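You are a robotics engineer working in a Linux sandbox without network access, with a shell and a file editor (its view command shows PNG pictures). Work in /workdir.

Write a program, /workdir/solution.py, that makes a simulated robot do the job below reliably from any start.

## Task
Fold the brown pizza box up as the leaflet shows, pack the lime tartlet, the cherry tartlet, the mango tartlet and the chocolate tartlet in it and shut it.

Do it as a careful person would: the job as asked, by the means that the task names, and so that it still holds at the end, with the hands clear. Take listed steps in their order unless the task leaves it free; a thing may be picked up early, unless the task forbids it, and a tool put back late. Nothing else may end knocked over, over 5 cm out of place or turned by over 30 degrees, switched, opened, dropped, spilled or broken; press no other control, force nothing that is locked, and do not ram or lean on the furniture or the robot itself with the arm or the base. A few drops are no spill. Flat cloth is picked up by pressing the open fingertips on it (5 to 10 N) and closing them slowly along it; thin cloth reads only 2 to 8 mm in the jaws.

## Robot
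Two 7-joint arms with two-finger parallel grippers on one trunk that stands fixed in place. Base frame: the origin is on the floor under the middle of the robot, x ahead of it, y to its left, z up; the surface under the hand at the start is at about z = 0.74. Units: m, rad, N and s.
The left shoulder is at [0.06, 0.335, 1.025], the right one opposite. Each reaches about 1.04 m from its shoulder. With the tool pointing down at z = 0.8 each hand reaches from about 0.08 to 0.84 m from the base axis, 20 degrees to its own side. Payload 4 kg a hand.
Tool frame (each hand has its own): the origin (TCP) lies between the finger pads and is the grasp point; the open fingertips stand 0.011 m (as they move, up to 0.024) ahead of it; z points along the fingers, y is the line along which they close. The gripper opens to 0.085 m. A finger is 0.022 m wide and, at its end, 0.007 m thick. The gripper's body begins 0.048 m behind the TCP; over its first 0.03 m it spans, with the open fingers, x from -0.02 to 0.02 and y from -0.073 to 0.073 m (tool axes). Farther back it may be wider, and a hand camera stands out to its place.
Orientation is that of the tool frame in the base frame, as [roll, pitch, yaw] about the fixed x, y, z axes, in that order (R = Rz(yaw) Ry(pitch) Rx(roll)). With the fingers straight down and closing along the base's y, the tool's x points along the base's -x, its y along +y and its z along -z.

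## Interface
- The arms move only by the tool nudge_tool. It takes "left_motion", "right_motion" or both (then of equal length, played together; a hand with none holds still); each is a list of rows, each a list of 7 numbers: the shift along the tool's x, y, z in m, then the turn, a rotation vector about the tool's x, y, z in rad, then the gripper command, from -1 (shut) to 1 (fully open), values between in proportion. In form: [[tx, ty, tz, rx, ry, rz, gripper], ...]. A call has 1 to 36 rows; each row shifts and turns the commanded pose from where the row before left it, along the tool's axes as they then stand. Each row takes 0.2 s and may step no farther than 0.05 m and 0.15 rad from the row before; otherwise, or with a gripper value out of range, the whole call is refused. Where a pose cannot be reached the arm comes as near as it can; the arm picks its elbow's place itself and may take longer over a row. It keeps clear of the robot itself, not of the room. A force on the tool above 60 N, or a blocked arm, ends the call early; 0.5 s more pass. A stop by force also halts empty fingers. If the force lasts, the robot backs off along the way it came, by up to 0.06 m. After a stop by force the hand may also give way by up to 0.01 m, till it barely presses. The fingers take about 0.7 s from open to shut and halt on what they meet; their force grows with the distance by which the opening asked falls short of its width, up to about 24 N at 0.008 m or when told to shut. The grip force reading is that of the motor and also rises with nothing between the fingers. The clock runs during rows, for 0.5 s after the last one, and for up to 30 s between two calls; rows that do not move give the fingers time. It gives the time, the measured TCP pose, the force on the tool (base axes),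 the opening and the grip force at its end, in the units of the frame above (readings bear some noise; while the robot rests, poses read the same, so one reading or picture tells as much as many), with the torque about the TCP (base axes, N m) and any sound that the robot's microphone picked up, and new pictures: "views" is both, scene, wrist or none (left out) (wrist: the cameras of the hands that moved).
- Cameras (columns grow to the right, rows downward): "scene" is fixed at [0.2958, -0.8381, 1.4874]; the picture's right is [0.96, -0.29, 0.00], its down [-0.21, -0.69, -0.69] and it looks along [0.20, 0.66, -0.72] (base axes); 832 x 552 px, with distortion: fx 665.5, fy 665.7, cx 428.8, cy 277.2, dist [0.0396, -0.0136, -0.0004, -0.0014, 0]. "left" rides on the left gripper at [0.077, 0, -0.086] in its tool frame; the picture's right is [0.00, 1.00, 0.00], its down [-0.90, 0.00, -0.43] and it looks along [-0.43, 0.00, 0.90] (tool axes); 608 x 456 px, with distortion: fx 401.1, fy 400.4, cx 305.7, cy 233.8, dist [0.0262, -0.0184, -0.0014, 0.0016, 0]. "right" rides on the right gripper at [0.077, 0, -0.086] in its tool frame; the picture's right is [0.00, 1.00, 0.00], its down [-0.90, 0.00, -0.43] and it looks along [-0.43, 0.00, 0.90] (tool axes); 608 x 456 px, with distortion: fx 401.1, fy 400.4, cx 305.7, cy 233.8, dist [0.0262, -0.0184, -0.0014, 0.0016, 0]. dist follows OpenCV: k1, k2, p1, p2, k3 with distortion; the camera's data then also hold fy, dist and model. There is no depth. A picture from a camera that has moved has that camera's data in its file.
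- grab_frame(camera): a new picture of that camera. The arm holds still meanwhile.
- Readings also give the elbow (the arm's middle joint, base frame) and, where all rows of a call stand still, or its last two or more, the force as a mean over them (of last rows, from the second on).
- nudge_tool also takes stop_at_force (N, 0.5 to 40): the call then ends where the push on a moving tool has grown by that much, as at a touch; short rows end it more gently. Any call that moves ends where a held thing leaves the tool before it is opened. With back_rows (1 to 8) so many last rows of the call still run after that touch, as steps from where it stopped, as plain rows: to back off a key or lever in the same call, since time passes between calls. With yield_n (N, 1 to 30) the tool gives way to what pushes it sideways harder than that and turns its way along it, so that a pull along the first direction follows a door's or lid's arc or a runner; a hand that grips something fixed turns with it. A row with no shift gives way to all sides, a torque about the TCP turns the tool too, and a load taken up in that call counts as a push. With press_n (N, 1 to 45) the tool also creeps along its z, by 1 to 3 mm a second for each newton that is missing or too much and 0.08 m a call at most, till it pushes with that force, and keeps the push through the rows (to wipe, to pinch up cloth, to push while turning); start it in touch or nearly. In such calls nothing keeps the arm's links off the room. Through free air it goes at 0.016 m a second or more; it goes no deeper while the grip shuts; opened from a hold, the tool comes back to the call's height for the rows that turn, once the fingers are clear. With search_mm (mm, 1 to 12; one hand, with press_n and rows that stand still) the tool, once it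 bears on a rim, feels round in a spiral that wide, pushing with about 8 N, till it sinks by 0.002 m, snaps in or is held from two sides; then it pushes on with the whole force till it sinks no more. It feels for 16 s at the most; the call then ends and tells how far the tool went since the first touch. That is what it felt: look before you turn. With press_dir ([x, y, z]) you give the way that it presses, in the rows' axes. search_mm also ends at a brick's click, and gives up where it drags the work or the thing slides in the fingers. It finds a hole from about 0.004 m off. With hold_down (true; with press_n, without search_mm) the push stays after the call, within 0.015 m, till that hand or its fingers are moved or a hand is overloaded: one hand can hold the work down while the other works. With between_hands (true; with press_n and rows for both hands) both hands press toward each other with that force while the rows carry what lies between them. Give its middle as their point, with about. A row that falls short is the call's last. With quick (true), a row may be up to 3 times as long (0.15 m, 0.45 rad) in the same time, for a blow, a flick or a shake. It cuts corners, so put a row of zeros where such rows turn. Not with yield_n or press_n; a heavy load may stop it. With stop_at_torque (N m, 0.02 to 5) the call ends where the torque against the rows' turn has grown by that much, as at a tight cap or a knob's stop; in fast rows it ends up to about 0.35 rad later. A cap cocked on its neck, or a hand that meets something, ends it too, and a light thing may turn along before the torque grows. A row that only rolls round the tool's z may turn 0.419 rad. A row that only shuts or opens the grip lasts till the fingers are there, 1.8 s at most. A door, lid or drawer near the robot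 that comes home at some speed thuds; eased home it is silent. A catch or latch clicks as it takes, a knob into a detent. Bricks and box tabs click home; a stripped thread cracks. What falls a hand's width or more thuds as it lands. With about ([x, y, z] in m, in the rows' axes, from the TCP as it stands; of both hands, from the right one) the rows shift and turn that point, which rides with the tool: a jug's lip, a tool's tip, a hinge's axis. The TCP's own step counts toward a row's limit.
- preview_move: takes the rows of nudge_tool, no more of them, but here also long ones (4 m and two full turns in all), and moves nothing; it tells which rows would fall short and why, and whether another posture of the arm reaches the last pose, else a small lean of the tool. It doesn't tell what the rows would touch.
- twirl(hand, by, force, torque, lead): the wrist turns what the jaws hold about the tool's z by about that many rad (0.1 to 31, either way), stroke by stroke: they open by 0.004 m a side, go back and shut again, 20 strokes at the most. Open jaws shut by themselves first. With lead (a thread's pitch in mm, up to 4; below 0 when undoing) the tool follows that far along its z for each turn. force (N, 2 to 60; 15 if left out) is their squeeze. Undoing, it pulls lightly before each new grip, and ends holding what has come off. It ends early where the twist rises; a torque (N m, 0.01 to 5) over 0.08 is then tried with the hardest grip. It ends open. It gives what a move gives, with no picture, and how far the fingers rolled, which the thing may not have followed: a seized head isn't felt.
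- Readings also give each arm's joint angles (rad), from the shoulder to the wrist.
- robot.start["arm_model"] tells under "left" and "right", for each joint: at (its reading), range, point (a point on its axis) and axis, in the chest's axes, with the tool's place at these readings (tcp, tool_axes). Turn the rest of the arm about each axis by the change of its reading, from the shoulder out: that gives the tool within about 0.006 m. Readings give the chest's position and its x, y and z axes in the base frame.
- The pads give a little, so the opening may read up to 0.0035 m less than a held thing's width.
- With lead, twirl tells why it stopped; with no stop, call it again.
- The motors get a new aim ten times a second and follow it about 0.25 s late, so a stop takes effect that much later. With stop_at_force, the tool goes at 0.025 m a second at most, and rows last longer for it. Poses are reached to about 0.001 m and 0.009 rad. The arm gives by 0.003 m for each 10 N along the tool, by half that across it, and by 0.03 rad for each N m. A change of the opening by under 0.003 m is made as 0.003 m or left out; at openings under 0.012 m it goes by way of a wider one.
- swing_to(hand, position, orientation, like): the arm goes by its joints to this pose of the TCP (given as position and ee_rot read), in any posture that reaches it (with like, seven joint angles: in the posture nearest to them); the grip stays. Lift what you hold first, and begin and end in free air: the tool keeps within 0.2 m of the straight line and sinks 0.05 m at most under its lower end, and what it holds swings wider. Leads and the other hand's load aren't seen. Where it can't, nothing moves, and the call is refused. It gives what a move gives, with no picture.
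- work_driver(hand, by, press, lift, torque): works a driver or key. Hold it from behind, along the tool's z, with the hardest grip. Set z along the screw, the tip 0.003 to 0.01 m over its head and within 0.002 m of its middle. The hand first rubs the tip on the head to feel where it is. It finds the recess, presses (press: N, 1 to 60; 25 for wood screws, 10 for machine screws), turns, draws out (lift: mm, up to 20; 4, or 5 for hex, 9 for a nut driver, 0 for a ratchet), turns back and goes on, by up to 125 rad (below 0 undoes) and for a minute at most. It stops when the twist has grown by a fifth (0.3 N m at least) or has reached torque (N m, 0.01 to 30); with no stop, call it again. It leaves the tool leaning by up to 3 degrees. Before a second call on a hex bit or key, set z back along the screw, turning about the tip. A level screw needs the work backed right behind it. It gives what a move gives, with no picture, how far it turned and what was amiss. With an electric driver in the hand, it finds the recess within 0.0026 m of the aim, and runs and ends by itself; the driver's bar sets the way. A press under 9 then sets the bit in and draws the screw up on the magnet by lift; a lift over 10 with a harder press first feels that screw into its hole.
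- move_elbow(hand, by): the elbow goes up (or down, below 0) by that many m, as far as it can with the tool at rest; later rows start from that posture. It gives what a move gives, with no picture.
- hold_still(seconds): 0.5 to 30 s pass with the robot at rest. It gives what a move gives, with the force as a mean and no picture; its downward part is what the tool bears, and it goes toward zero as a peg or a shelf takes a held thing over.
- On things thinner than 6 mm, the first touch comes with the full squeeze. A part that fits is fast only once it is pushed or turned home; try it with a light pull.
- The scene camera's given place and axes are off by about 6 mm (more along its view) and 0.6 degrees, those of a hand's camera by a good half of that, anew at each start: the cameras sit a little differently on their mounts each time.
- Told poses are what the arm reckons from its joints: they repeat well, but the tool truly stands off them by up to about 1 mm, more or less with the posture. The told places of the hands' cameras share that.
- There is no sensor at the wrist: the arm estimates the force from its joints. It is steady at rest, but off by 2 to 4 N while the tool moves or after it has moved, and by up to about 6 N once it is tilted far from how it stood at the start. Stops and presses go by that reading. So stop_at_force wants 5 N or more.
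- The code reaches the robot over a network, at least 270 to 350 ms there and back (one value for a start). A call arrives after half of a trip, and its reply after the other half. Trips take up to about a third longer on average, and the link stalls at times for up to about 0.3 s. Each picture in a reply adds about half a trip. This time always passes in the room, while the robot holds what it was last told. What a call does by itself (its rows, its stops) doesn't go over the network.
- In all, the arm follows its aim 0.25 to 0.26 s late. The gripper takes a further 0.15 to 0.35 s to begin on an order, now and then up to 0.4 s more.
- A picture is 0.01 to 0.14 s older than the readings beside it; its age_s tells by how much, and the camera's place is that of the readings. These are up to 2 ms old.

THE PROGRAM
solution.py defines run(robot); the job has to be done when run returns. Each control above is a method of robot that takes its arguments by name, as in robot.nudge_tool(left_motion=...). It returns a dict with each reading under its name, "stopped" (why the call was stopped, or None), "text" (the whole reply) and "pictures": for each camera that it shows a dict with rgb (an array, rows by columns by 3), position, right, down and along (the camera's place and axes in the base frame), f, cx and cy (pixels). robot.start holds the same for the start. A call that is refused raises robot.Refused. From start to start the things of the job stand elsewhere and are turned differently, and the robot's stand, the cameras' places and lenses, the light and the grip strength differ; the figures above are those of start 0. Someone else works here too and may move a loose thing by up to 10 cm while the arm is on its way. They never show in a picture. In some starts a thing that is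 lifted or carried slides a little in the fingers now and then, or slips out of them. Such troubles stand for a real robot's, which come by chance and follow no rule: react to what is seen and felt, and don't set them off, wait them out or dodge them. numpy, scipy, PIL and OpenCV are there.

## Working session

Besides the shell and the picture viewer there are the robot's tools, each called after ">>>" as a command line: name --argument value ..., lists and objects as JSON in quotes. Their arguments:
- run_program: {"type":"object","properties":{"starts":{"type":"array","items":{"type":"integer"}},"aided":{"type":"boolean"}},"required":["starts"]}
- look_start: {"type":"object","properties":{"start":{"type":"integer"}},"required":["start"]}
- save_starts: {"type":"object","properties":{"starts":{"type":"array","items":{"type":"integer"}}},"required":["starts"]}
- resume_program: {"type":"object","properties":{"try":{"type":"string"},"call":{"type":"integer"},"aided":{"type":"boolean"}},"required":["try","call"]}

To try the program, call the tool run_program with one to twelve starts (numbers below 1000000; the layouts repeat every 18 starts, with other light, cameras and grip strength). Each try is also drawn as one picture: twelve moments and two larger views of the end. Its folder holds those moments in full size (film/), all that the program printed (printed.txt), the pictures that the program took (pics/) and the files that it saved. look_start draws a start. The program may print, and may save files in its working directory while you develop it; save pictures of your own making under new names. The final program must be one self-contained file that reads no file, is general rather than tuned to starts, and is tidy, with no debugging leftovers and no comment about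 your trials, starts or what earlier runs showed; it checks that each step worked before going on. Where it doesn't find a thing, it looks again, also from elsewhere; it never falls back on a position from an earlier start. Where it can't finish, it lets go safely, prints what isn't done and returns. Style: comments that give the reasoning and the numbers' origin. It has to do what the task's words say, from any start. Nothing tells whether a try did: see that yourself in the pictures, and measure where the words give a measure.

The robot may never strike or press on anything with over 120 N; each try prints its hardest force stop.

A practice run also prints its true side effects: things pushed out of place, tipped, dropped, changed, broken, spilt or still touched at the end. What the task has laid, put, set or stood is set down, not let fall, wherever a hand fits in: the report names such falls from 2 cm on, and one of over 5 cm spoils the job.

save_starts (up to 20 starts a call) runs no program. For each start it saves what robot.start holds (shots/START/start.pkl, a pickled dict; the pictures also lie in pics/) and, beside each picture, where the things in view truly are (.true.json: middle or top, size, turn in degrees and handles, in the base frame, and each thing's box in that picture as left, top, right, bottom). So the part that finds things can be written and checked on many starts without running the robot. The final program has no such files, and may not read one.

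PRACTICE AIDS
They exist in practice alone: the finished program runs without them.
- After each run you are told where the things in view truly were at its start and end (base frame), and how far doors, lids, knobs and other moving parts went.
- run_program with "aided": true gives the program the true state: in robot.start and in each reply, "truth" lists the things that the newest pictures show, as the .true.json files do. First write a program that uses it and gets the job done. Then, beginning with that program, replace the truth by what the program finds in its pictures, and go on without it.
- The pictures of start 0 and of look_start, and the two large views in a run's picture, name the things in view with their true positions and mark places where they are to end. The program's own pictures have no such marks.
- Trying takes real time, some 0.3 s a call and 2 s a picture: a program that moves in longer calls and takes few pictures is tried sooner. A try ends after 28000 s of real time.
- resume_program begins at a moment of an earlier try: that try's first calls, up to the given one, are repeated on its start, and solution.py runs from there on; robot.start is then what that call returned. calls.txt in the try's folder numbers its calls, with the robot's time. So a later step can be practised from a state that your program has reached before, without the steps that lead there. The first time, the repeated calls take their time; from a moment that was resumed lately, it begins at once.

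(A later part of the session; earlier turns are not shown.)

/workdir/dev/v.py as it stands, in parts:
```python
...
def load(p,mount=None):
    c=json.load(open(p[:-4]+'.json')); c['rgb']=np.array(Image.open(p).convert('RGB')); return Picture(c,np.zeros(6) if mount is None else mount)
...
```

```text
truly, parts that move: brown pizza box lid flap turns from 90 (shut) to 0 (open) degrees: 0 at the start, 0 to 112.3 on the way, 85.6 at the end; brown pizza box left lid wing turns from 90 (shut) to 0 (open) degrees: 0 at the start, 0 to 157.3 on the way, 93.9 at the end; brown pizza box lid turns from 90 (shut) to 0 (open) degrees: 0 at the start, -1.3 to 93.9 on the way, 93.9 at the end; brown pizza box left front ear turns from 90 (shut) to 0 (open) degrees: -0 at the start, -27.9 to 146.4 on the way, 89.5 at the end; brown pizza box left side turns from 90 (shut) to 0 (open) degrees: 0 at the start, 0 to 146.4 on the way, 89.7 at the end; brown pizza box front wall turns from 90 (shut) to 0 (open) degrees: -0 at the start, -0.1 to 91.7 on the way, 89.3 at the end; brown pizza box wall top turns from 90 (shut) to 0 (open) degrees: 0 at the start, 0 to 97.7 on the way, 90 at the end; brown pizza box inner wall turns from 90 (shut) to 0 (open) degrees: 0 at the start, 0 to 105.8 on the way, 89 at the end
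Done: the box is folded, packed and shut.

start 274: the program ran to its end; ended at 817 s after 220 calls; force stops 0; side effects: none; picture: runs/111_start274/film.png
truly, at the start (base frame, m): brown pizza box middle [0.507, -0.144, 0.741], turned 14.0 degrees; lime tartlet middle [0.624, 0.248, 0.755], turned -44.0 degrees; brown pizza box inside top [0.506, -0.142, 0.743], turned 14.0 degrees; cherry tartlet middle [0.565, -0.374, 0.755], turned -65.0 degrees; mango tartlet middle [0.834, 0.117, 0.755], turned -2.0 degrees; chocolate tartlet middle [0.689, -0.41, 0.755], turned 116.0 degrees; brown pizza box left front ear middle [0.427, -0.288, 0.741], turned to 0.0 degrees (shut 90.0, open 0.0); brown pizza box front wall middle [0.536, -0.258, 0.741], turned to -0.0 degrees (shut 90.0, open 0.0); brown pizza box wall top middle [0.543, -0.282, 0.741], turned to -0.0 degrees (shut 90.0, open 0.0); brown pizza box inner wall middle [0.549, -0.306, 0.741], turned to 0.0 degrees (shut 90.0, open 0.0); brown pizza box left side middle [0.397, -0.172, 0.741], turned to 0.0 degrees (shut 90.0, open 0.0); brown pizza box lid middle [0.449, 0.08, 0.741], turned to -0.0 degrees (shut 90.0, open 0.0); brown pizza box lid flap middle [0.422, 0.185, 0.741], turned to 0.0 degrees (shut 90.0, open 0.0); brown pizza box right front ear middle [0.646, -0.232, 0.741], turned to -0.0 degrees (shut 90.0, open 0.0); brown pizza box right lid wing middle [0.549, 0.109, 0.741], turned to 0.0 degrees (shut 90.0, open 0.0); brown pizza box left lid wing middle [0.348, 0.057, 0.741], turned to 0.0 degrees (shut 90.0, open 0.0)
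truly, at the end (base frame, m): brown pizza box middle [0.531, -0.107, 0.741], turned 1.0 degrees; brown pizza box inside top [0.531, -0.105, 0.743], turned 1.0 degrees; brown pizza box wall top middle [0.532, -0.2, 0.785], turned to 90.3 degrees (shut 90.0, open 0.0); brown pizza box front wall middle [0.532, -0.204, 0.763], turned to 89.3 degrees (shut 90.0, open 0.0); brown pizza box lid flap middle [0.532, -0.192, 0.765], turned to 85.8 degrees (shut 90.0, open 0.0); brown pizza box inner wall middle [0.532, -0.197, 0.763], turned to 88.7 degrees (shut 90.0, open 0.0); brown pizza box lid middle [0.531, -0.1, 0.783], turned to 93.7 degrees (shut 90.0, open 0.0); brown pizza box left lid wing middle [0.445, -0.104, 0.766], turned to 92.8 degrees (shut 90.0, open 0.0); brown pizza box right lid wing middle [0.617, -0.101, 0.766], turned to 94.6 degrees (shut 90.0, open 0.0); brown pizza box left side middle [0.439, -0.108, 0.763], turned to 89.6 degrees (shut 90.0, open 0.0); brown pizza box right side middle [0.623, -0.105, 0.763], turned to 89.3 degrees (shut 90.0, open 0.0); brown pizza box back wall middle [0.53, -0.009, 0.763], turned to 87.1 degrees (shut 90.0, open 0.0); box leaflet middle [0.886, -0.164, 0.873], turned -86.0 degrees
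truly, parts that move: brown pizza box left front ear turns from 90 (shut) to 0 (open) degrees: 0 at the start, -27.9 to 150.5 on the way, 89.5 at the end; brown pizza box front wall turns from 90 (shut) to 0 (open) degrees: -0 at the start, -0.1 to 92 on the way, 89.3 at the end; brown pizza box wall top turns from 90 (shut) to 0 (open) degrees: -0 at the start, -0 to 97.6 on the way, 90.3 at the end; brown pizza box inner wall turns from 90 (shut) to 0 (open) degrees: 0 at the start, 0 to 105.6 on the way, 88.7 at the end; brown pizza box left side turns from 90 (shut) to 0 (open) degrees: 0 at the start, 0 to 146.3 on the way, 89.6 at the end; brown pizza box lid turns from 90 (shut) to 0 (open) degrees: -0 at the start, -1.3 to 93.7 on the way, 93.7 at the end; brown pizza box lid flap turns from 90 (shut) to 0 (open) degrees: 0 at the start, 0 to 114.7 on the way, 85.8 at the end; brown pizza box right front ear turns from 90 (shut) to 0 (open) degrees: -0 at the start, -27.9 to 145.6 on the way, 89.5 at the end
Done: the box is folded, packed and shut.

start 275: the program ran to its end; ended at 804 s after 220 calls; force stops 0; side effects: none; picture: runs/111_start275/film.png
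truly, at the start (base frame, m): brown pizza box middle [0.601, 0.109, 0.741], turned 36.0 degrees; lime tartlet middle [0.603, 0.505, 0.755], turned -14.0 degrees; brown pizza box inside top [0.6, 0.11, 0.743], turned 36.0 degrees; cherry tartlet middle [0.638, -0.334, 0.755], turned 28.0 degrees; mango tartlet middle [0.761, 0.412, 0.755], turned 68.0 degrees; chocolate tartlet middle [0.624, -0.173, 0.755], turned -174.0 degrees; brown pizza box right back ear middle [0.625, 0.27, 0.741], turned to 0.0 degrees (shut 90.0, open 0.0); brown pizza box right lid wing middle [0.549, 0.359, 0.741], turned to 0.0 degrees (shut 90.0, open 0.0); brown pizza box back wall middle [0.532, 0.205, 0.741], turned to -0.0 degrees (shut 90.0, open 0.0); brown pizza box lid middle [0.467, 0.297, 0.741], turned to 0.0 degrees (shut 90.0, open 0.0); brown pizza box right side middle [0.693, 0.175, 0.741], turned to 0.0 degrees (shut 90.0, open 0.0); brown pizza box left lid wing middle [0.381, 0.239, 0.741], turned to 0.0 degrees (shut 90.0, open 0.0); brown pizza box left back ear middle [0.441, 0.139, 0.741], turned to 0.0 degrees (shut 90.0, open 0.0); brown pizza box lid flap middle [0.403, 0.385, 0.741], turned to 0.0 degrees (shut 90.0, open 0.0); brown pizza box left front ear middle [0.58, -0.055, 0.741], turned to 0.0 degrees (shut 90.0, open 0.0); brown pizza box left side middle [0.509, 0.043, 0.741], turned to 0.0 degrees (shut 90.0, open 0.0)
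truly, at the end (base frame, m): brown pizza box middle [0.568, -0.075, 0.741], turned -1.0 degrees; brown pizza box inside top [0.568, -0.073, 0.743], turned -1.0 degrees; brown pizza box wall top middle [0.567, -0.169, 0.784], turned to 91.2 degrees (shut 90.0, open 0.0); brown pizza box front wall middle [0.567, -0.172, 0.763], turned to 89.3 degrees (shut 90.0, open 0.0); brown pizza box lid flap middle [0.567, -0.16, 0.765], turned to 86.1 degrees (shut 90.0, open 0.0); brown pizza box inner wall middle [0.567, -0.165, 0.763], turned to 87.9 degrees (shut 90.0, open 0.0); brown pizza box lid middle [0.568, -0.068, 0.783], turned to 93.4 degrees (shut 90.0, open 0.0); brown pizza box right lid wing middle [0.654, -0.072, 0.767], turned to 93.8 degrees (shut 90.0, open 0.0); brown pizza box left lid wing middle [0.482, -0.07, 0.767], turned to 93.9 degrees (shut 90.0, open 0.0); brown pizza box right side middle [0.659, -0.076, 0.763], turned to 89.7 degrees (shut 90.0, open 0.0); brown pizza box left side middle [0.476, -0.074, 0.763], turned to 89.2 degrees (shut 90.0, open 0.0); brown pizza box back wall middle [0.569, 0.023, 0.763], turned to 87.2 degrees (shut 90.0, open 0.0)
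truly, parts that move: brown pizza box right back ear turns from 90 (shut) to 0 (open) degrees: 0 at the start, -29 to 148.9 on the way, 89.3 at the end; brown pizza box right lid wing turns from 90 (shut) to 0 (open) degrees: 0 at the start, 0 to 157.5 on the way, 93.8 at the end; brown pizza box back wall turns from 90 (shut) to 0 (open) degrees: -0 at the start, -0.1 to 90.6 on the way, 87.2 at the end; brown pizza box lid turns from 90 (shut) to 0 (open) degrees: 0 at the start, -1.1 to 93.4 on the way, 93.4 at the end; brown pizza box right side turns from 90 (shut) to 0 (open) degrees: 0 at the start, 0 to 146.8 on the way, 89.7 at the end; brown pizza box left lid wing turns from 90 (shut) to 0 (open) degrees: 0 at the start, 0 to 157.4 on the way, 93.9 at the end; brown pizza box left back ear turns from 90 (shut) to 0 (open) degrees: 0 at the start, -27.9 to 143.2 on the way, 89.3 at the end; brown pizza box lid flap turns from 90 (shut) to 0 (open) degrees: 0 at the start, 0 to 115.8 on the way, 86.1 at the end
Done: the box is folded, packed and shut.

start 276: the program ran to its end; ended at 846 s after 219 calls; force stops 0; side effects: none; picture: runs/111_start276/film.png
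truly, at the start (base frame, m): brown pizza box middle [0.609, -0.133, 0.741], turned 5.0 degrees; lime tartlet middle [0.512, 0.276, 0.755], turned 56.0 degrees; brown pizza box inside top [0.609, -0.131, 0.743], turned 5.0 degrees; cherry tartlet middle [0.546, -0.415, 0.755], turned -139.0 degrees; mango tartlet middle [0.709, 0.263, 0.755], turned 47.0 degrees; chocolate tartlet middle [0.675, -0.465, 0.755], turned -177.0 degrees; brown pizza box left lid wing middle [0.484, 0.091, 0.741], turned to 0.0 degrees (shut 90.0, open 0.0); brown pizza box lid flap middle [0.578, 0.205, 0.741], turned to 0.0 degrees (shut 90.0, open 0.0); brown pizza box lid middle [0.588, 0.097, 0.741], turned to 0.0 degrees (shut 90.0, open 0.0); brown pizza box left back ear middle [0.486, -0.026, 0.741], turned to 0.0 degrees (shut 90.0, open 0.0); brown pizza box left front ear middle [0.508, -0.263, 0.741], turned to 0.0 degrees (shut 90.0, open 0.0); brown pizza box inner wall middle [0.625, -0.3, 0.741], turned to 0.0 degrees (shut 90.0, open 0.0); brown pizza box wall top middle [0.623, -0.276, 0.741], turned to 0.0 degrees (shut 90.0, open 0.0); brown pizza box back wall middle [0.598, -0.015, 0.741], turned to -0.0 degrees (shut 90.0, open 0.0); brown pizza box front wall middle [0.62, -0.251, 0.741], turned to -0.0 degrees (shut 90.0, open 0.0); brown pizza box right lid wing middle [0.691, 0.11, 0.741], turned to 0.0 degrees (shut 90.0, open 0.0)
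truly, at the end (base frame, m): brown pizza box middle [0.57, -0.101, 0.741], turned 0.0 degrees; brown pizza box inside top [0.57, -0.099, 0.743], turned 0.0 degrees; brown pizza box wall top middle [0.57, -0.194, 0.785], turned to 90.0 degrees (shut 90.0, open 0.0); brown pizza box front wall middle [0.57, -0.198, 0.763], turned to 89.3 degrees (shut 90.0, open 0.0); brown pizza box inner wall middle [0.57, -0.191, 0.763], turned to 89.1 degrees (shut 90.0, open 0.0); brown pizza box lid flap middle [0.57, -0.186, 0.764], turned to 86.2 degrees (shut 90.0, open 0.0); brown pizza box lid middle [0.57, -0.094, 0.783], turned to 93.4 degrees (shut 90.0, open 0.0); brown pizza box left lid wing middle [0.485, -0.096, 0.766], turned to 94.6 degrees (shut 90.0, open 0.0); brown pizza box right lid wing middle [0.656, -0.097, 0.766], turned to 94.8 degrees (shut 90.0, open 0.0); brown pizza box left side middle [0.479, -0.1, 0.763], turned to 89.6 degrees (shut 90.0, open 0.0); brown pizza box right side middle [0.662, -0.101, 0.763], turned to 89.2 degrees (shut 90.0, open 0.0); brown pizza box back wall middle [0.571, -0.003, 0.763], turned to 87.5 degrees (shut 90.0, open 0.0); box leaflet middle [0.937, -0.21, 0.873], turned -107.0 degrees
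truly, parts that move: brown pizza box left lid wing turns from 90 (shut) to 0 (open) degrees: 0 at the start, 0 to 158.6 on the way, 94.6 at the end; brown pizza box lid flap turns from 90 (shut) to 0 (open) degrees: 0 at the start, 0 to 115.1 on the way, 86.2 at the end; brown pizza box lid turns from 90 (shut) to 0 (open) degrees: 0 at the start, -1.1 to 93.4 on the way, 93.4 at the end; brown pizza box left back ear turns from 90 (shut) to 0 (open) degrees: 0 at the start, -27.9 to 147.4 on the way, 89.4 at the end; brown pizza box left front ear turns from 90 (shut) to 0 (open) degrees: 0 at the start, -27.9 to 149.5 on the way, 89.5 at the end; brown pizza box inner wall turns from 90 (shut) to 0 (open) degrees: 0 at the start, 0 to 104.4 on the way, 89.1 at the end; brown pizza box wall top turns from 90 (shut) to 0 (open) degrees: 0 at the start, 0 to 97.7 on the way, 90 at the end; brown pizza box back wall turns from 90 (shut) to 0 (open) degrees: -0 at the start, -0.2 to 90.7 on the way, 87.5 at the end
Done: the box is folded, packed and shut.

start 277: the program ran to its end; ended at 814 s after 216 calls; force stops 0; side effects: none; picture: runs/111_start277/film.png
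truly, at the start (base frame, m): brown pizza box middle [0.612, -0.091, 0.741], turned -18.0 degrees; lime tartlet middle [0.529, 0.314, 0.755], turned -98.0 degrees; brown pizza box inside top [0.612, -0.089, 0.743], turned -18.0 degrees; cherry tartlet middle [0.615, -0.412, 0.755], turned 63.0 degrees; mango tartlet middle [0.789, 0.321, 0.755], turned -4.0 degrees; chocolate tartlet middle [0.737, -0.52, 0.755], turned -148.0 degrees; brown pizza box inner wall middle [0.559, -0.25, 0.741], turned to 0.0 degrees (shut 90.0, open 0.0); brown pizza box wall top middle [0.567, -0.227, 0.741], turned to 0.0 degrees (shut 90.0, open 0.0); brown pizza box left back ear middle [0.541, 0.056, 0.741], turned to 0.0 degrees (shut 90.0, open 0.0); brown pizza box left lid wing middle [0.586, 0.164, 0.741], turned to 0.0 degrees (shut 90.0, open 0.0); brown pizza box front wall middle [0.575, -0.203, 0.741], turned to -0.0 degrees (shut 90.0, open 0.0); brown pizza box left front ear middle [0.467, -0.17, 0.741], turned to 0.0 degrees (shut 90.0, open 0.0); brown pizza box back wall middle [0.649, 0.021, 0.741], turned to -0.0 degrees (shut 90.0, open 0.0); brown pizza box lid middle [0.684, 0.129, 0.741], turned to 0.0 degrees (shut 90.0, open 0.0); brown pizza box right front ear middle [0.681, -0.24, 0.741], turned to 0.0 degrees (shut 90.0, open 0.0); brown pizza box left side middle [0.504, -0.056, 0.741], turned to 0.0 degrees (shut 90.0, open 0.0)
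truly, at the end (base frame, m): brown pizza box middle [0.572, -0.091, 0.741], turned 1.0 degrees; brown pizza box inside top [0.572, -0.089, 0.743], turned 1.0 degrees; brown pizza box wall top middle [0.572, -0.184, 0.784], turned to 90.7 degrees (shut 90.0, open 0.0); brown pizza box front wall middle [0.572, -0.188, 0.763], turned to 89.3 degrees (shut 90.0, open 0.0); brown pizza box lid flap middle [0.572, -0.176, 0.765], turned to 85.8 degrees (shut 90.0, open 0.0); brown pizza box inner wall middle [0.572, -0.181, 0.763], turned to 88.3 degrees (shut 90.0, open 0.0); brown pizza box lid middle [0.571, -0.084, 0.783], turned to 93.7 degrees (shut 90.0, open 0.0); brown pizza box left lid wing middle [0.486, -0.087, 0.766], turned to 94.1 degrees (shut 90.0, open 0.0); brown pizza box right lid wing middle [0.657, -0.086, 0.766], turned to 94.5 degrees (shut 90.0, open 0.0); brown pizza box left side middle [0.48, -0.092, 0.763], turned to 89.3 degrees (shut 90.0, open 0.0); brown pizza box right side middle [0.663, -0.09, 0.763], turned to 89.4 degrees (shut 90.0, open 0.0); brown pizza box back wall middle [0.571, 0.007, 0.763], turned to 87.1 degrees (shut 90.0, open 0.0); box leaflet middle [0.921, -0.121, 0.873], turned -96.0 degrees
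truly, parts that move: brown pizza box inner wall turns from 90 (shut) to 0 (open) degrees: 0 at the start, 0 to 106.8 on the way, 88.3 at the end; brown pizza box wall top turns from 90 (shut) to 0 (open) degrees: 0 at the start, 0 to 97.7 on the way, 90.7 at the end; brown pizza box left back ear turns from 90 (shut) to 0 (open) degrees: 0 at the start, -27.7 to 145.8 on the way, 89.3 at the end; brown pizza box left lid wing turns from 90 (shut) to 0 (open) degrees: 0 at the start, 0 to 157.7 on the way, 94.1 at the end; brown pizza box front wall turns from 90 (shut) to 0 (open) degrees: -0 at the start, -0.1 to 91.7 on the way, 89.3 at the end; brown pizza box left front ear turns from 90 (shut) to 0 (open) degrees: 0 at the start, -27.7 to 147.2 on the way, 89.5 at the end; brown pizza box back wall turns from 90 (shut) to 0 (open) degrees: -0 at the start, -0.1 to 90.6 on the way, 87.1 at the end; brown pizza box lid turns from 90 (shut) to 0 (open) degrees: 0 at the start, -1 to 93.7 on the way, 93.7 at the end
Done: the box is folded, packed and shut.

start 278: the program ran to its end; ended at 858 s after 224 calls; force stops 0; side effects: none; picture: runs/111_start278/film.png
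truly, at the start (base frame, m): brown pizza box middle [0.541, -0.139, 0.741], turned -26.0 degrees; lime tartlet middle [0.447, 0.292, 0.755], turned 148.0 degrees; brown pizza box inside top [0.542, -0.138, 0.743], turned -26.0 degrees; cherry tartlet middle [0.506, -0.447, 0.755], turned 179.0 degrees; mango tartlet middle [0.59, 0.35, 0.755], turned -135.0 degrees; chocolate tartlet middle [0.609, -0.472, 0.755], turned 6.0 degrees; brown pizza box left lid wing middle [0.55, 0.117, 0.741], turned to 0.0 degrees (shut 90.0, open 0.0); brown pizza box left back ear middle [0.491, 0.016, 0.741], turned to 0.0 degrees (shut 90.0, open 0.0); brown pizza box lid middle [0.642, 0.069, 0.741], turned to 0.0 degrees (shut 90.0, open 0.0); brown pizza box back wall middle [0.593, -0.033, 0.741], turned to -0.0 degrees (shut 90.0, open 0.0); brown pizza box inner wall middle [0.468, -0.29, 0.741], turned to 0.0 degrees (shut 90.0, open 0.0); brown pizza box wall top middle [0.479, -0.268, 0.741], turned to 0.0 degrees (shut 90.0, open 0.0); brown pizza box right front ear middle [0.591, -0.297, 0.741], turned to 0.0 degrees (shut 90.0, open 0.0); brown pizza box front wall middle [0.49, -0.246, 0.741], turned to -0.0 degrees (shut 90.0, open 0.0); brown pizza box lid flap middle [0.689, 0.167, 0.741], turned to 0.0 degrees (shut 90.0, open 0.0); brown pizza box left side middle [0.439, -0.09, 0.741], turned to 0.0 degrees (shut 90.0, open 0.0)
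truly, at the end (base frame, m): brown pizza box middle [0.54, -0.106, 0.741], turned -1.0 degrees; brown pizza box inside top [0.54, -0.105, 0.743], turned -1.0 degrees; brown pizza box wall top middle [0.539, -0.2, 0.784], turned to 90.7 degrees (shut 90.0, open 0.0); brown pizza box front wall middle [0.539, -0.203, 0.763], turned to 89.3 degrees (shut 90.0, open 0.0); brown pizza box inner wall middle [0.539, -0.196, 0.763], turned to 88.4 degrees (shut 90.0, open 0.0); brown pizza box lid flap middle [0.539, -0.192, 0.764], turned to 85.7 degrees (shut 90.0, open 0.0); brown pizza box lid middle [0.54, -0.099, 0.783], turned to 93.8 degrees (shut 90.0, open 0.0); brown pizza box left lid wing middle [0.455, -0.101, 0.766], turned to 94.5 degrees (shut 90.0, open 0.0); brown pizza box right lid wing middle [0.626, -0.103, 0.766], turned to 95.4 degrees (shut 90.0, open 0.0); brown pizza box left side middle [0.449, -0.105, 0.763], turned to 89.7 degrees (shut 90.0, open 0.0); brown pizza box right side middle [0.632, -0.107, 0.763], turned to 89.3 degrees (shut 90.0, open 0.0); brown pizza box back wall middle [0.541, -0.009, 0.763], turned to 87.2 degrees (shut 90.0, open 0.0); box leaflet middle [0.877, -0.193, 0.873], turned -108.0 degrees
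truly, parts that move: brown pizza box left lid wing turns from 90 (shut) to 0 (open) degrees: 0 at the start, 0 to 158.7 on the way, 94.5 at the end; brown pizza box left back ear turns from 90 (shut) to 0 (open) degrees: 0 at the start, -27.9 to 149.1 on the way, 89.3 at the end; brown pizza box lid turns from 90 (shut) to 0 (open) degrees: 0 at the start, -1.3 to 93.8 on the way, 93.8 at the end; brown pizza box back wall turns from 90 (shut) to 0 (open) degrees: -0 at the start, -0.1 to 90.6 on the way, 87.2 at the end; brown pizza box inner wall turns from 90 (shut) to 0 (open) degrees: 0 at the start, 0 to 104.9 on the way, 88.4 at the end; brown pizza box wall top turns from 90 (shut) to 0 (open) degrees: 0 at the start, 0 to 97.7 on the way, 90.7 at the end; brown pizza box right front ear turns from 90 (shut) to 0 (open) degrees: 0 at the start, -31 to 146.4 on the way, 89.5 at the end; brown pizza box front wall turns from 90 (shut) to 0 (open) degrees: -0 at the start, -0.1 to 91.8 on the way, 89.3 at the end
  trouble: the finger slipped off the edge
  trouble: the finger slipped off the edge
Done: the box is folded, packed and shut.

start 279: the program ran to its end; ended at 780 s after 206 calls; force stops 0; side effects: none; picture: runs/111_start279/film.png
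truly, at the start (base frame, m): brown pizza box middle [0.576, 0.066, 0.741], turned 13.0 degrees; lime tartlet middle [0.535, 0.48, 0.755], turned -8.0 degrees; brown pizza box inside top [0.576, 0.067, 0.743], turned 13.0 degrees; cherry tartlet middle [0.663, -0.296, 0.755], turned 88.0 degrees; mango tartlet middle [0.738, 0.47, 0.755], turned 67.0 degrees; chocolate tartlet middle [0.745, -0.199, 0.755], turned 108.0 degrees; brown pizza box left front ear middle [0.493, -0.077, 0.741], turned to 0.0 degrees (shut 90.0, open 0.0); brown pizza box left lid wing middle [0.423, 0.271, 0.741], turned to 0.0 degrees (shut 90.0, open 0.0); brown pizza box lid middle [0.524, 0.291, 0.741], turned to 0.0 degrees (shut 90.0, open 0.0); brown pizza box left side middle [0.466, 0.04, 0.741], turned to 0.0 degrees (shut 90.0, open 0.0); brown pizza box back wall middle [0.55, 0.181, 0.741], turned to -0.0 degrees (shut 90.0, open 0.0); brown pizza box left back ear middle [0.44, 0.155, 0.741], turned to 0.0 degrees (shut 90.0, open 0.0); brown pizza box front wall middle [0.602, -0.05, 0.741], turned to -0.0 degrees (shut 90.0, open 0.0); brown pizza box wall top middle [0.608, -0.074, 0.741], turned to 0.0 degrees (shut 90.0, open 0.0); brown pizza box lid flap middle [0.5, 0.397, 0.741], turned to 0.0 degrees (shut 90.0, open 0.0); brown pizza box inner wall middle [0.613, -0.098, 0.741], turned to 0.0 degrees (shut 90.0, open 0.0)
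truly, at the end (base frame, m): brown pizza box middle [0.569, -0.072, 0.741], turned 0.0 degrees; brown pizza box inside top [0.569, -0.07, 0.743], turned 0.0 degrees; brown pizza box wall top middle [0.569, -0.165, 0.785], turned to 90.2 degrees (shut 90.0, open 0.0); brown pizza box front wall middle [0.569, -0.169, 0.763], turned to 89.3 degrees (shut 90.0, open 0.0); brown pizza box lid flap middle [0.569, -0.157, 0.765], turned to 85.9 degrees (shut 90.0, open 0.0); brown pizza box inner wall middle [0.569, -0.161, 0.763], turned to 88.8 degrees (shut 90.0, open 0.0); brown pizza box lid middle [0.569, -0.065, 0.783], turned to 93.7 degrees (shut 90.0, open 0.0); brown pizza box left lid wing middle [0.483, -0.067, 0.767], turned to 94.0 degrees (shut 90.0, open 0.0); brown pizza box right lid wing middle [0.654, -0.067, 0.767], turned to 94.0 degrees (shut 90.0, open 0.0); brown pizza box left side middle [0.477, -0.072, 0.763], turned to 89.4 degrees (shut 90.0, open 0.0); brown pizza box right side middle [0.66, -0.072, 0.763], turned to 89.3 degrees (shut 90.0, open 0.0); brown pizza box back wall middle [0.569, 0.026, 0.763], turned to 87.1 degrees (shut 90.0, open 0.0); box leaflet middle [0.921, 0.061, 0.873], turned -92.0 degrees
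truly, parts that move: brown pizza box left front ear turns from 90 (shut) to 0 (open) degrees: 0 at the start, -27.9 to 151.4 on the way, 89.5 at the end; brown pizza box left lid wing turns from 90 (shut) to 0 (open) degrees: 0 at the start, 0 to 157.9 on the way, 94 at the end; brown pizza box lid turns from 90 (shut) to 0 (open) degrees: 0 at the start, -1.1 to 93.7 on the way, 93.7 at the end; brown pizza box left side turns from 90 (shut) to 0 (open) degrees: 0 at the start, 0 to 146.5 on the way, 89.4 at the end; brown pizza box back wall turns from 90 (shut) to 0 (open) degrees: -0 at the start, -0.2 to 90.6 on the way, 87.1 at the end; brown pizza box left back ear turns from 90 (shut) to 0 (open) degrees: 0 at the start, -27.9 to 146.4 on the way, 89.3 at the end; brown pizza box front wall turns from 90 (shut) to 0 (open) degrees: -0 at the start, -0 to 92.1 on the way, 89.3 at the end; brown pizza box wall top turns from 90 (shut) to 0 (open) degrees: 0 at the start, 0 to 97.7 on the way, 90.2 at the end
Done: the box is folded, packed and shut.
```

```bash
cd /workdir && cp solution.py dev/final_111.py && cat > dev/inbox.py <<'E'
import sys,glob,json,cv2,numpy as np
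ims=[]
for d in sorted(glob.glob(f'runs/{sys.argv[1]}_start*')):
    nums=sorted({f.split('/')[-1][:3] for f in glob.glob(d+'/pics/*t.png')}); n=nums[-2]
    best=min((f'{d}/pics/{n}_{h}' for h in('left','right')),key=lambda f:abs(json.load(open(f+'.json'))['along'][1])*-1)
    im=cv2.resize(cv2.imread(best+'.png')[:330,110:500],(325,275)); cv2.putText(im,d[-3:],(4,18),0,.6,(255,255,255),2); ims.append(im)
while len(ims)%4: ims.append(ims[0]*0)
cv2.imwrite('/tmp/o.png',np.vstack([np.hstack(ims[i:i+4]) for i in range(0,len(ims),4)]))
E
python3 dev/inbox.py 111; ls runs/111_start278; head -60 runs/111_start278/calls.txt | cut -c1-150 | tail -8; diff <(cut -d' ' -f1 runs/111_start278/calls.txt) /dev/null | wc -l
```

```text
calls.txt
film
film.png
pics
printed.txt
solution.py
53 225.6 s hold_still
54 228.8 s nudge_tool
55 235.4 s nudge_tool
56 240.3 s hold_still
57 243.6 s nudge_tool
58 245.9 s nudge_tool
59 249.6 s nudge_tool
60 255.0 s nudge_tool
225
```

View /tmp/o.png

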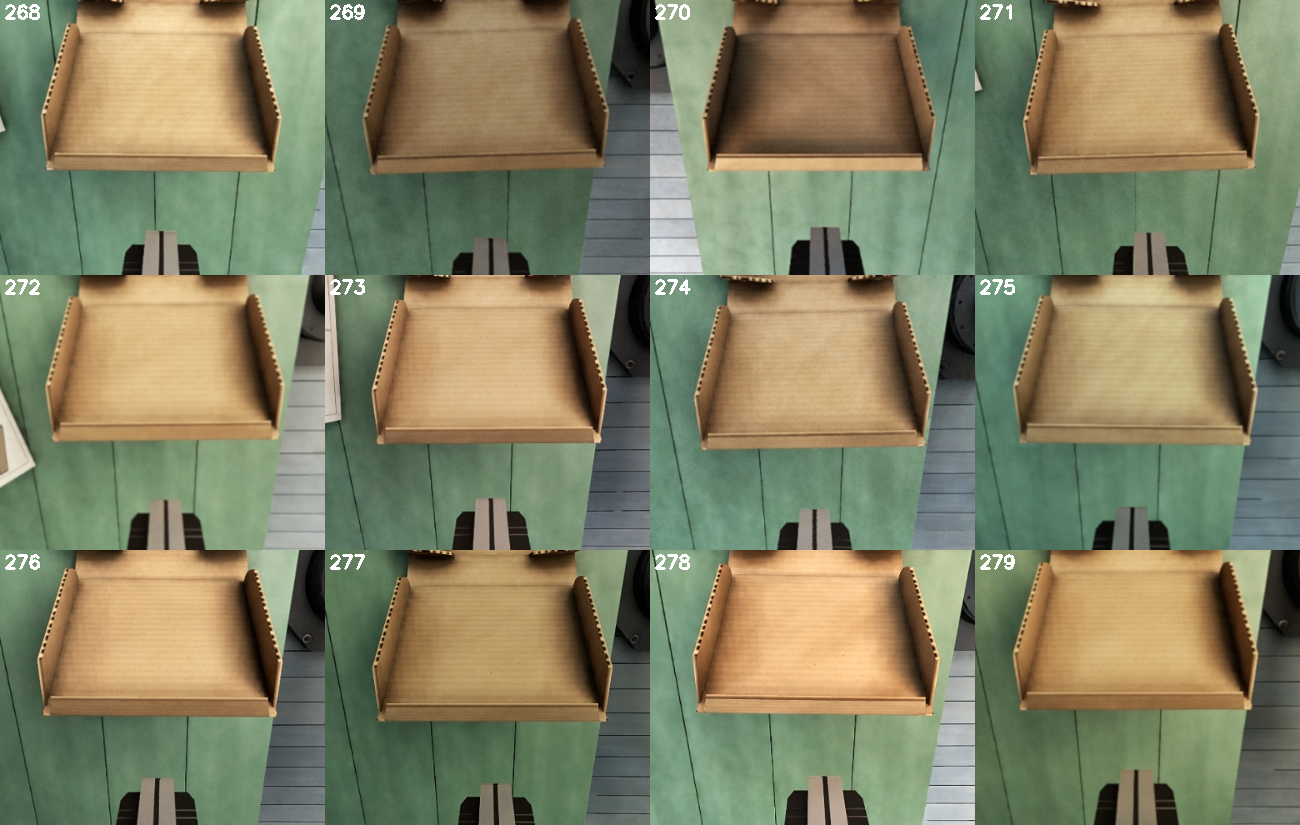

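View /workdir/runs/111_start278/film.png

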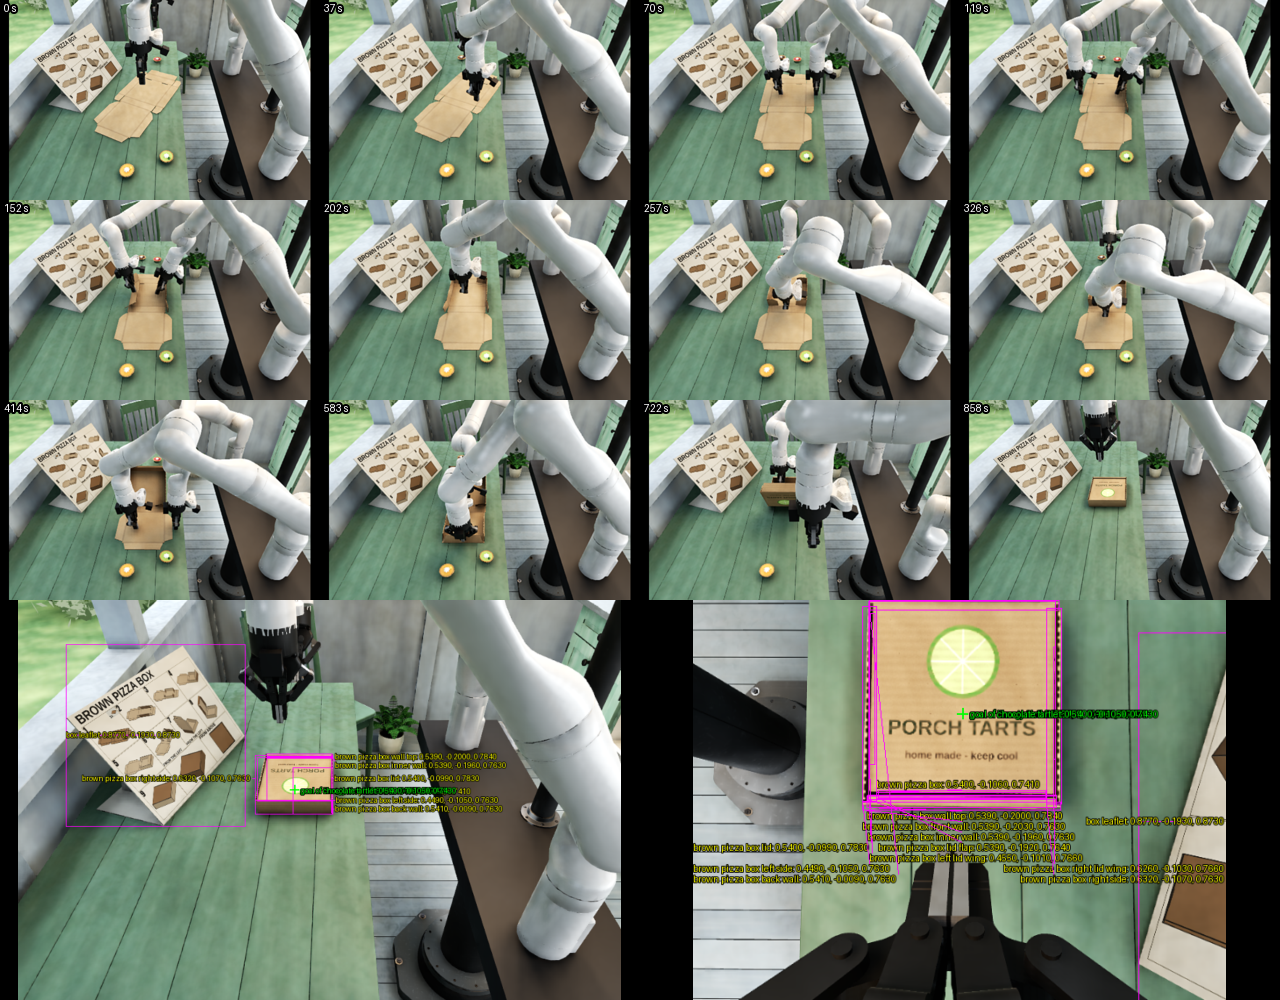

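```bash
cd /workdir && ls runs/111_start279/pics | grep png | sed 's/.png//' | tr '\n' ' '; echo; ls -la runs/111_start279/pics | tail -8; cat runs/111_start279/pics/$(ls runs/111_start279/pics | grep json | tail -1) | head -c 900; echo; tail -3 runs/111_start279/calls.txt; ls runs/111_start279/film
```

```text
000_left 000_right 000_scene 001_left 001_right 002_left 002_right 004_left 004_right 006_left 006_right 012_left 012_right 036_left 036_right 057_left 057_right 071_left 071_right 084_left 084_right 109_left 109_right 118_left 118_right 136_left 136_right 153_left 153_right 169_left 169_right 176_left 176_right 184_left 184_right 186_left 198_left 198_right 201_right 211_left 211_right 214_left 226_left 226_right 228_right 239_left 239_right 252_left 252_right 
-rw-r--r-- 1 agent agent    275 Jan  1  1970 239_left.json
-rw-r--r-- 1 agent agent 351875 Jan  1  1970 239_left.png
-rw-r--r-- 1 agent agent    279 Jan  1  1970 239_right.json
-rw-r--r-- 1 agent agent 425672 Jan  1  1970 239_right.png
-rw-r--r-- 1 agent agent    274 Jan  1  1970 252_left.json
-rw-r--r-- 1 agent agent 342906 Jan  1  1970 252_left.png
-rw-r--r-- 1 agent agent    276 Jan  1  1970 252_right.json
-rw-r--r-- 1 agent agent 417780 Jan  1  1970 252_right.png
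{"position": [0.5666, -0.1874, 1.1138], "right": [1.0, 0.0021, 0.0025], "down": [0.0022, -0.9983, -0.0591], "along": [0.0024, 0.0591, -0.9983], "f": 401.1, "cx": 305.7, "cy": 233.8, "fy": 400.4, "dist": [0.0262, -0.0184, -0.0014, 0.0016, 0], "model": "radial", "age_s": 0.049}
204 771.2 s nudge_tool
205 775.0 s hold_still
206 779.4 s nudge_tool
00_0s.png
01_33s.png
02_67s.png
03_101s.png
04_131s.png
05_178s.png
06_240s.png
07_303s.png
08_394s.png
09_495s.png
10_652s.png
11_780s.png
```

```bash
cd /workdir && sed -i "s/\['along'\]\[1\])\*-1)/['along'][1]))/" dev/inbox.py && python3 dev/inbox.py 111
```

```text
(no output)
```

View /tmp/o.png

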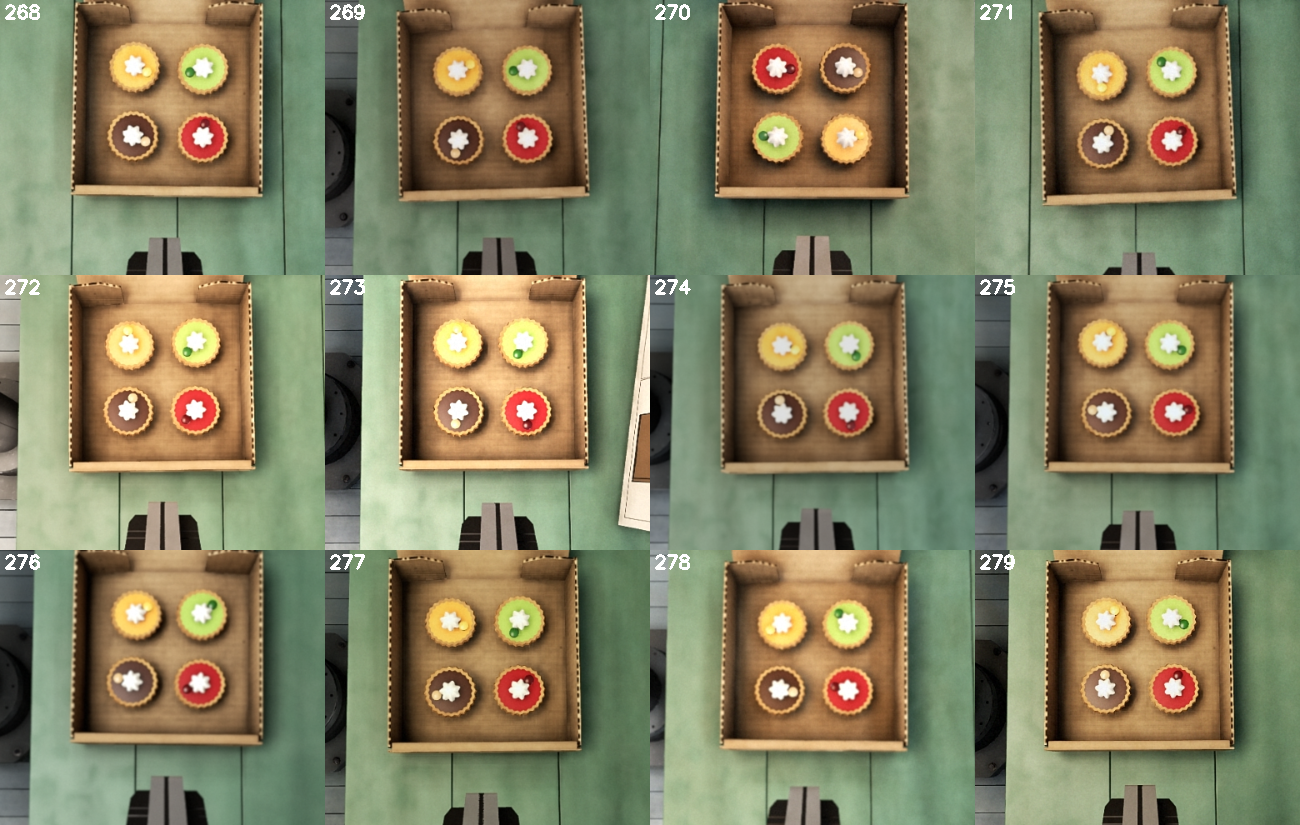

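```bash
cd /workdir && ls runs/111_start278/pics | grep png | sed 's/.png//;s/_left/L/;s/_right/R/' | tr '\n' ' '; echo; for f in runs/{09[0-9],10[0-9],11[0-9]}_start*/printed.txt; do grep -H "trouble" $f; done | sed 's/runs\///;s/\/printed.txt//' | grep -v -E "tartlet|staged" | cut -c1-170; sed -n 8,50p runs/111_start278/calls.txt | awk '{printf "%s:%s%s ",$1,$2,($4=="hold_still"?"H":"")}'
```

```text
000L 000R 000_scene 003L 003R 004L 004R 006L 006R 013L 013R 036L 036R 057L 057R 071L 071R 084L 084R 109L 109R 118L 118R 130L 130R 141L 141R 158L 158R 175L 175R 191L 191R 197L 197R 206L 206R 208L 219L 219R 221R 232L 232R 234L 245L 245R 247R 258L 258R 271L 271R 
090_start202:  trouble: a move ended early (stopped in row 9 (left hand): the held thing left the tool; the commanded pose is now the measured one)
090_start203:  trouble: the blank does not slide into place
090_start203:  trouble: the blank does not slide into place
090_start203:  trouble: the blank does not slide into place
090_start203:  trouble: the blank does not slide into place
090_start208:  trouble: the blank does not slide into place
091_start203:[28]   trouble: the blank does not slide into place
091_start203:[42]   trouble: the blank does not slide into place
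091_start203:[56]   trouble: the blank does not slide into place
091_start203:[70]   trouble: the blank does not slide into place
094_start228:[198]   trouble: a move ended early (stopped in row 19 (right hand): the held thing left the tool; the commanded pose is now the measured one)
095_start245:  trouble: a move ended early (stopped in row 19 (right hand): the held thing left the tool; the commanded pose is now the measured one)
095_start245:  trouble: a move ended early (stopped in row 6 (right hand): the held thing left the tool; the commanded pose is now the measured one)
095_start248:  trouble: a move ended early (stopped in row 14 (right hand): the held thing left the tool; the commanded pose is now the measured one)
095_start248:  trouble: a move ended early (stopped in row 13 (right hand): the held thing left the tool; the commanded pose is now the measured one)
095_start249:  trouble: a move ended early (stopped in row 5 (right hand): the held thing left the tool; the commanded pose is now the measured one)
103_start216:[107]   trouble: the finger slipped off the edge
103_start250:[118]   trouble: the finger slipped off the edge
103_start253:[93]   trouble: the finger slipped off the edge
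103_start253:[103]   trouble: the finger slipped off the edge
103_start254:[154]   trouble: a move ended early (stopped in row 17 (left hand): the held thing left the tool; the commanded pose is now the measured one)
103_start255:[166]   trouble: a move ended early (stopped in row 18 (left hand): the held thing left the tool; the commanded pose is now the measured one)
106_start261:[196]   trouble: a move ended early (stopped in row 5 (right hand): the held thing left the tool; the commanded pose is now the measured one)
106_start266:[189]   trouble: a move ended early (stopped in row 12 (right hand): the held thing left the tool; the commanded pose is now the measured one)
106_start267:[90]   trouble: a move ended early (stopped in row 8 (left hand): the force on the tool passed its limit at 60 N (the readings are from after the stop); the 
106_start267:[208]   trouble: a move ended early (stopped in row 5 (left hand): the held thing left the tool; the commanded pose is now the measured one)
107_start258:[30] setup trouble a move ended early (out of reach)
107_start258:    except Trouble as t: print('setup trouble',t); job.arms.withdraw(130)
107_start263:[16] setup trouble a move ended early (out of reach)
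107_start265:[14] setup trouble a move ended early (out of reach)
107_start265:    except Trouble as t: print('setup trouble',t); job.arms.withdraw(130)
111_start278:  trouble: the finger slipped off the edge
111_start278:  trouble: the finger slipped off the edge
8:50.5 9:55.3 10:58.0 11:59.9 12:62.8 13:65.0 14:67.3 15:70.2 16:75.0 17:77.3 18:85.3 19:86.4 20:88.1 21:96.9H 22:99.8 23:102.8 24:106.5 25:111.6 26:114.0 27:115.9 28:118.7 29:121.0 30:123.4 31:126.3 32:131.1 33:134.1 34:142.3 35:143.4 36:152.3H 37:155.1 38:158.3 39:161.9 40:167.5 41:170.2 42:176.4 43:181.2H 44:184.5 45:191.9 46:196.8H 47:200.0 48:202.3 49:206.0 50:211.8 
```

```bash
cd /workdir && for r in 103_start253 103_start216 103_start250; do echo == $r; grep -B8 "slipped off" runs/$r/log.txt | cut -c1-170; done; echo; grep -A12 "STEP 8" runs/103_start254/log.txt | cut -c1-170
```

```text
== 103_start253
[86] 354s approach<start_fold:1075 l[ 40.4 358.1 191.2] F[-0.1 -0.8 -0.8] r[-141.8  128.2  190.7] F[ 0.7  0.4 -0.6]
[87] 357s approach<start_fold:1076 l[ 40.  242.9  12.4] F[ 1.  -0.2 -1. ] r[-141.2  242.5    6.3] F[-0.3  0.2  0.7]
[88] 359s start_fold<crease:1148 l[ 40.2 242.3   3.9] F[ -4.7  -0.3 -35.2] r[-139.8  242.     0.9] F[ 2.3  1.5 -6.3]
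[89] 362s bite<start_fold:1102 l[ 40.2 242.3   3.9] F[ -5.1  -0.3 -35. ] r[-131.7  243.     1. ] F[19.4  0.2 -5.6]
[90] 364s bite<start_fold:1109 l[ 38.5 242.3   3.9] F[ -5.1  -0.1 -34.9] r[-133.5  243.1    2.4] F[21.2 -0.3  1.3]
[91] 366s bite<start_fold:1114 l[ 38.5 242.3   3.9] F[ -4.7  -0.3 -35.9] r[-137.1  241.9    1.1] F[-0.5  1.1 -2.5]
[92] 369s bite<start_fold:1102 l[ 38.5 242.3   3.9] F[ -5.2  -0.  -35. ] r[-133.6  243.1    1. ] F[19.6  0.6 -6.9]
[93] 374s bite<start_fold:1109 l[ 38.7 242.2   3.9] F[ -4.7  -0.2 -35.5] r[-113.   239.    17.1] F[0.2 0.6 0.3]
[93]   trouble: the finger slipped off the edge
--
[96] 389s approach<start_fold:1075 l[ 39.6 357.4 190.6] F[ 0.1 -0.2  0. ] r[-141.1  127.8  189.8] F[-0.2  0.9  0.3]
[97] 392s approach<start_fold:1076 l[ 40.  242.2  12. ] F[1.6 0.1 1.4] r[-140.6  242.7    7. ] F[-0.4  0.8 -0.2]
[98] 393s start_fold<crease:1148 l[ 40.9 242.2   3.9] F[ -6.7  -0.8 -34.9] r[-139.5  241.8    0.8] F[ 1.8  2.1 -7.5]
[99] 396s bite<start_fold:1102 l[ 40.9 242.2   3.9] F[ -6.9  -0.5 -34.2] r[-131.4  242.4    1. ] F[19.6  2.2 -5.1]
[100] 398s bite<start_fold:1109 l[ 38.8 242.2   3.9] F[ -6.9  -0.4 -34.1] r[-133.6  242.2    2.6] F[21.6  1.1  0.5]
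[101] 401s bite<start_fold:1114 l[ 38.8 242.2   3.9] F[ -6.3  -0.7 -35. ] r[-136.8  242.2    1.2] F[-0.6  1.8 -2. ]
[102] 404s bite<start_fold:1102 l[ 38.8 242.2   3.9] F[ -7.   -0.4 -34. ] r[-133.7  242.3    0.8] F[20.7  2.6 -7.1]
[103] 408s bite<start_fold:1109 l[ 39.1 242.2   3.9] F[ -6.7  -0.4 -34.7] r[-114.1  239.6   18.1] F[ 0.5 -0.   0. ]
[103]   trouble: the finger slipped off the edge
== 103_start216
[100] 404s approach<start_fold:1075 l[-141.2  128.1  193.5] F[-1.4  0.5 -0.1] r[ 39.8 358.1 193.9] F[ 1.7 -1.4 -1.1]
[101] 407s approach<start_fold:1076 l[-141.7  242.4    6.6] F[-0.5  0.  -0.5] r[ 38.8 242.1  11.9] F[ 1.1 -1.3 -0.4]
[102] 408s start_fold<crease:1148 l[-140.4  241.3    0.6] F[ 1.2  1.4 -6.8] r[ 38.8 241.7   3.5] F[ -5.8  -0.7 -34.8]
[103] 411s bite<start_fold:1102 l[-131.3  241.7    0.7] F[18.   0.8 -4.3] r[ 38.8 241.7   3.5] F[ -6.2  -0.4 -34.1]
[104] 414s bite<start_fold:1109 l[-133.4  241.9    1.7] F[21.   0.1  1. ] r[ 36.7 241.7   3.5] F[ -6.6  -0.3 -34.2]
[105] 416s bite<start_fold:1114 l[-138.7  241.9    0.5] F[-2.1 -0.2 -0.4] r[ 36.7 241.7   3.5] F[ -6.1  -0.5 -34.8]
[106] 419s bite<start_fold:1102 l[-133.8  242.4    0.5] F[18.5  0.6 -5.2] r[ 36.7 241.7   3.5] F[ -6.3  -0.6 -34.3]
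[107] 423s bite<start_fold:1109 l[-114.6  238.7   18.1] F[-0.5  1.2  0.3] r[ 37.1 241.7   3.5] F[ -5.9  -0.5 -34.9]
[107]   trouble: the finger slipped off the edge
== 103_start250
[111] 412s approach<start_fold:1075 l[ 39.9 358.4 193. ] F[-2.1  0.5  0.7] r[-140.   128.5  191.9] F[-1.4  0.5  0.6]
[112] 415s approach<start_fold:1076 l[ 39.2 242.1  12.3] F[-1.   0.8  0.4] r[-140.7  242.     7.3] F[-1.4  0.   0.5]
[113] 417s start_fold<crease:1148 l[ 38.4 242.3   3.6] F[ -5.8   1.4 -33.1] r[-138.8  240.9    0.2] F[-0.6  0.7 -4.9]
[114] 419s bite<start_fold:1102 l[ 38.4 242.4   3.6] F[ -6.2   1.2 -32.6] r[-132.9  241.2    0.3] F[19.7 -0.1 -3.8]
[115] 422s bite<start_fold:1109 l[ 38.  242.4   3.6] F[ -6.3   1.2 -32.6] r[-133.6  241.4    2.2] F[20.1 -1.4  1.9]
[116] 424s bite<start_fold:1114 l[ 37.9 242.4   3.6] F[ -5.9   1.3 -33.2] r[-137.   241.6    0.9] F[-0.5 -0.4  0. ]
[117] 427s bite<start_fold:1102 l[ 38.  242.4   3.6] F[ -6.6   1.5 -32.6] r[-133.5  241.8    0.3] F[21.2 -0.  -3.6]
[118] 431s bite<start_fold:1109 l[ 38.1 242.4   3.6] F[ -6.    1.4 -33.2] r[-112.8  237.1   18.8] F[-0.9  0.1  0.9]
[118]   trouble: the finger slipped off the edge

[86] STEP 8 fold the near wing
[87] 349s approach<start_fold:1075 l[ 39.8 357.5 192.6] F[-0.5 -0.5  0.1] r[-140.9  128.3  193.2] F[ 1.1 -0.6  1.4]
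[88] 351s approach<start_fold:1076 l[ 40.2 242.9  11.7] F[-0.4  0.1 -0.2] r[-141.4  242.3    7.8] F[ 1.6  0.2 -0.9]
[89] 353s start_fold<crease:1148 l[ 40.  242.6   3.8] F[ -7.7  -0.6 -36.9] r[-140.1  241.9    0. ] F[ 2.8  0.7 -5.8]
[90] 356s bite<start_fold:1102 l[ 40.  242.7   3.8] F[ -8.2  -0.5 -35.8] r[-133.4  242.1    0.1] F[22.8 -0.5 -4.2]
[91] 358s bite<start_fold:1109 l[ 40.  242.7   3.8] F[ -8.4  -0.4 -36.1] r[-133.4  242.     2.3] F[22.3 -0.2  1. ]
[92] 361s bite<start_fold:1114 l[ 40.  242.7   3.8] F[ -8.   -0.7 -36.3] r[-138.6  242.3    0.5] F[ 1.9  0.8 -0.2]
[93] 364s bite<start_fold:1102 l[ 40.  242.7   3.8] F[ -8.5  -0.5 -36. ] r[-133.3  241.9   -0.1] F[22.7  0.  -2.5]
[94] 368s bite<start_fold:1109 l[ 39.9 242.7   3.8] F[ -8.5  -0.4 -35.7] r[-128.5  241.9   18. ] F[17.1 -1.4 -3.1]
[95] 370s bite<start_fold:1114 l[ 39.9 242.6   3.8] F[ -8.   -0.4 -36.3] r[-137.9  242.3    6.3] F[-0.1  0.3 -0.4]
[96] 378s push_up<crease:1132 l[ 39.9 242.6   3.8] F[ -7.8  -0.3 -36.5] r[-76.1 242.9  13.1] F[ 3.8 -0.8 -4.2]
[97] 380s push_up<crease:1132 l[ 39.9 242.6   3.8] F[ -8.   -0.5 -36.7] r[-75.2 242.9  11.3] F[ 3.5 -1.4 -4.3]
[98] 381s crease<crease_across:1165 l[ 39.8 242.6   3.8] F[ -8.   -0.5 -36.5] r[-75.  242.9  10.8] F[ 3.5 -1.2 -4.9]
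```

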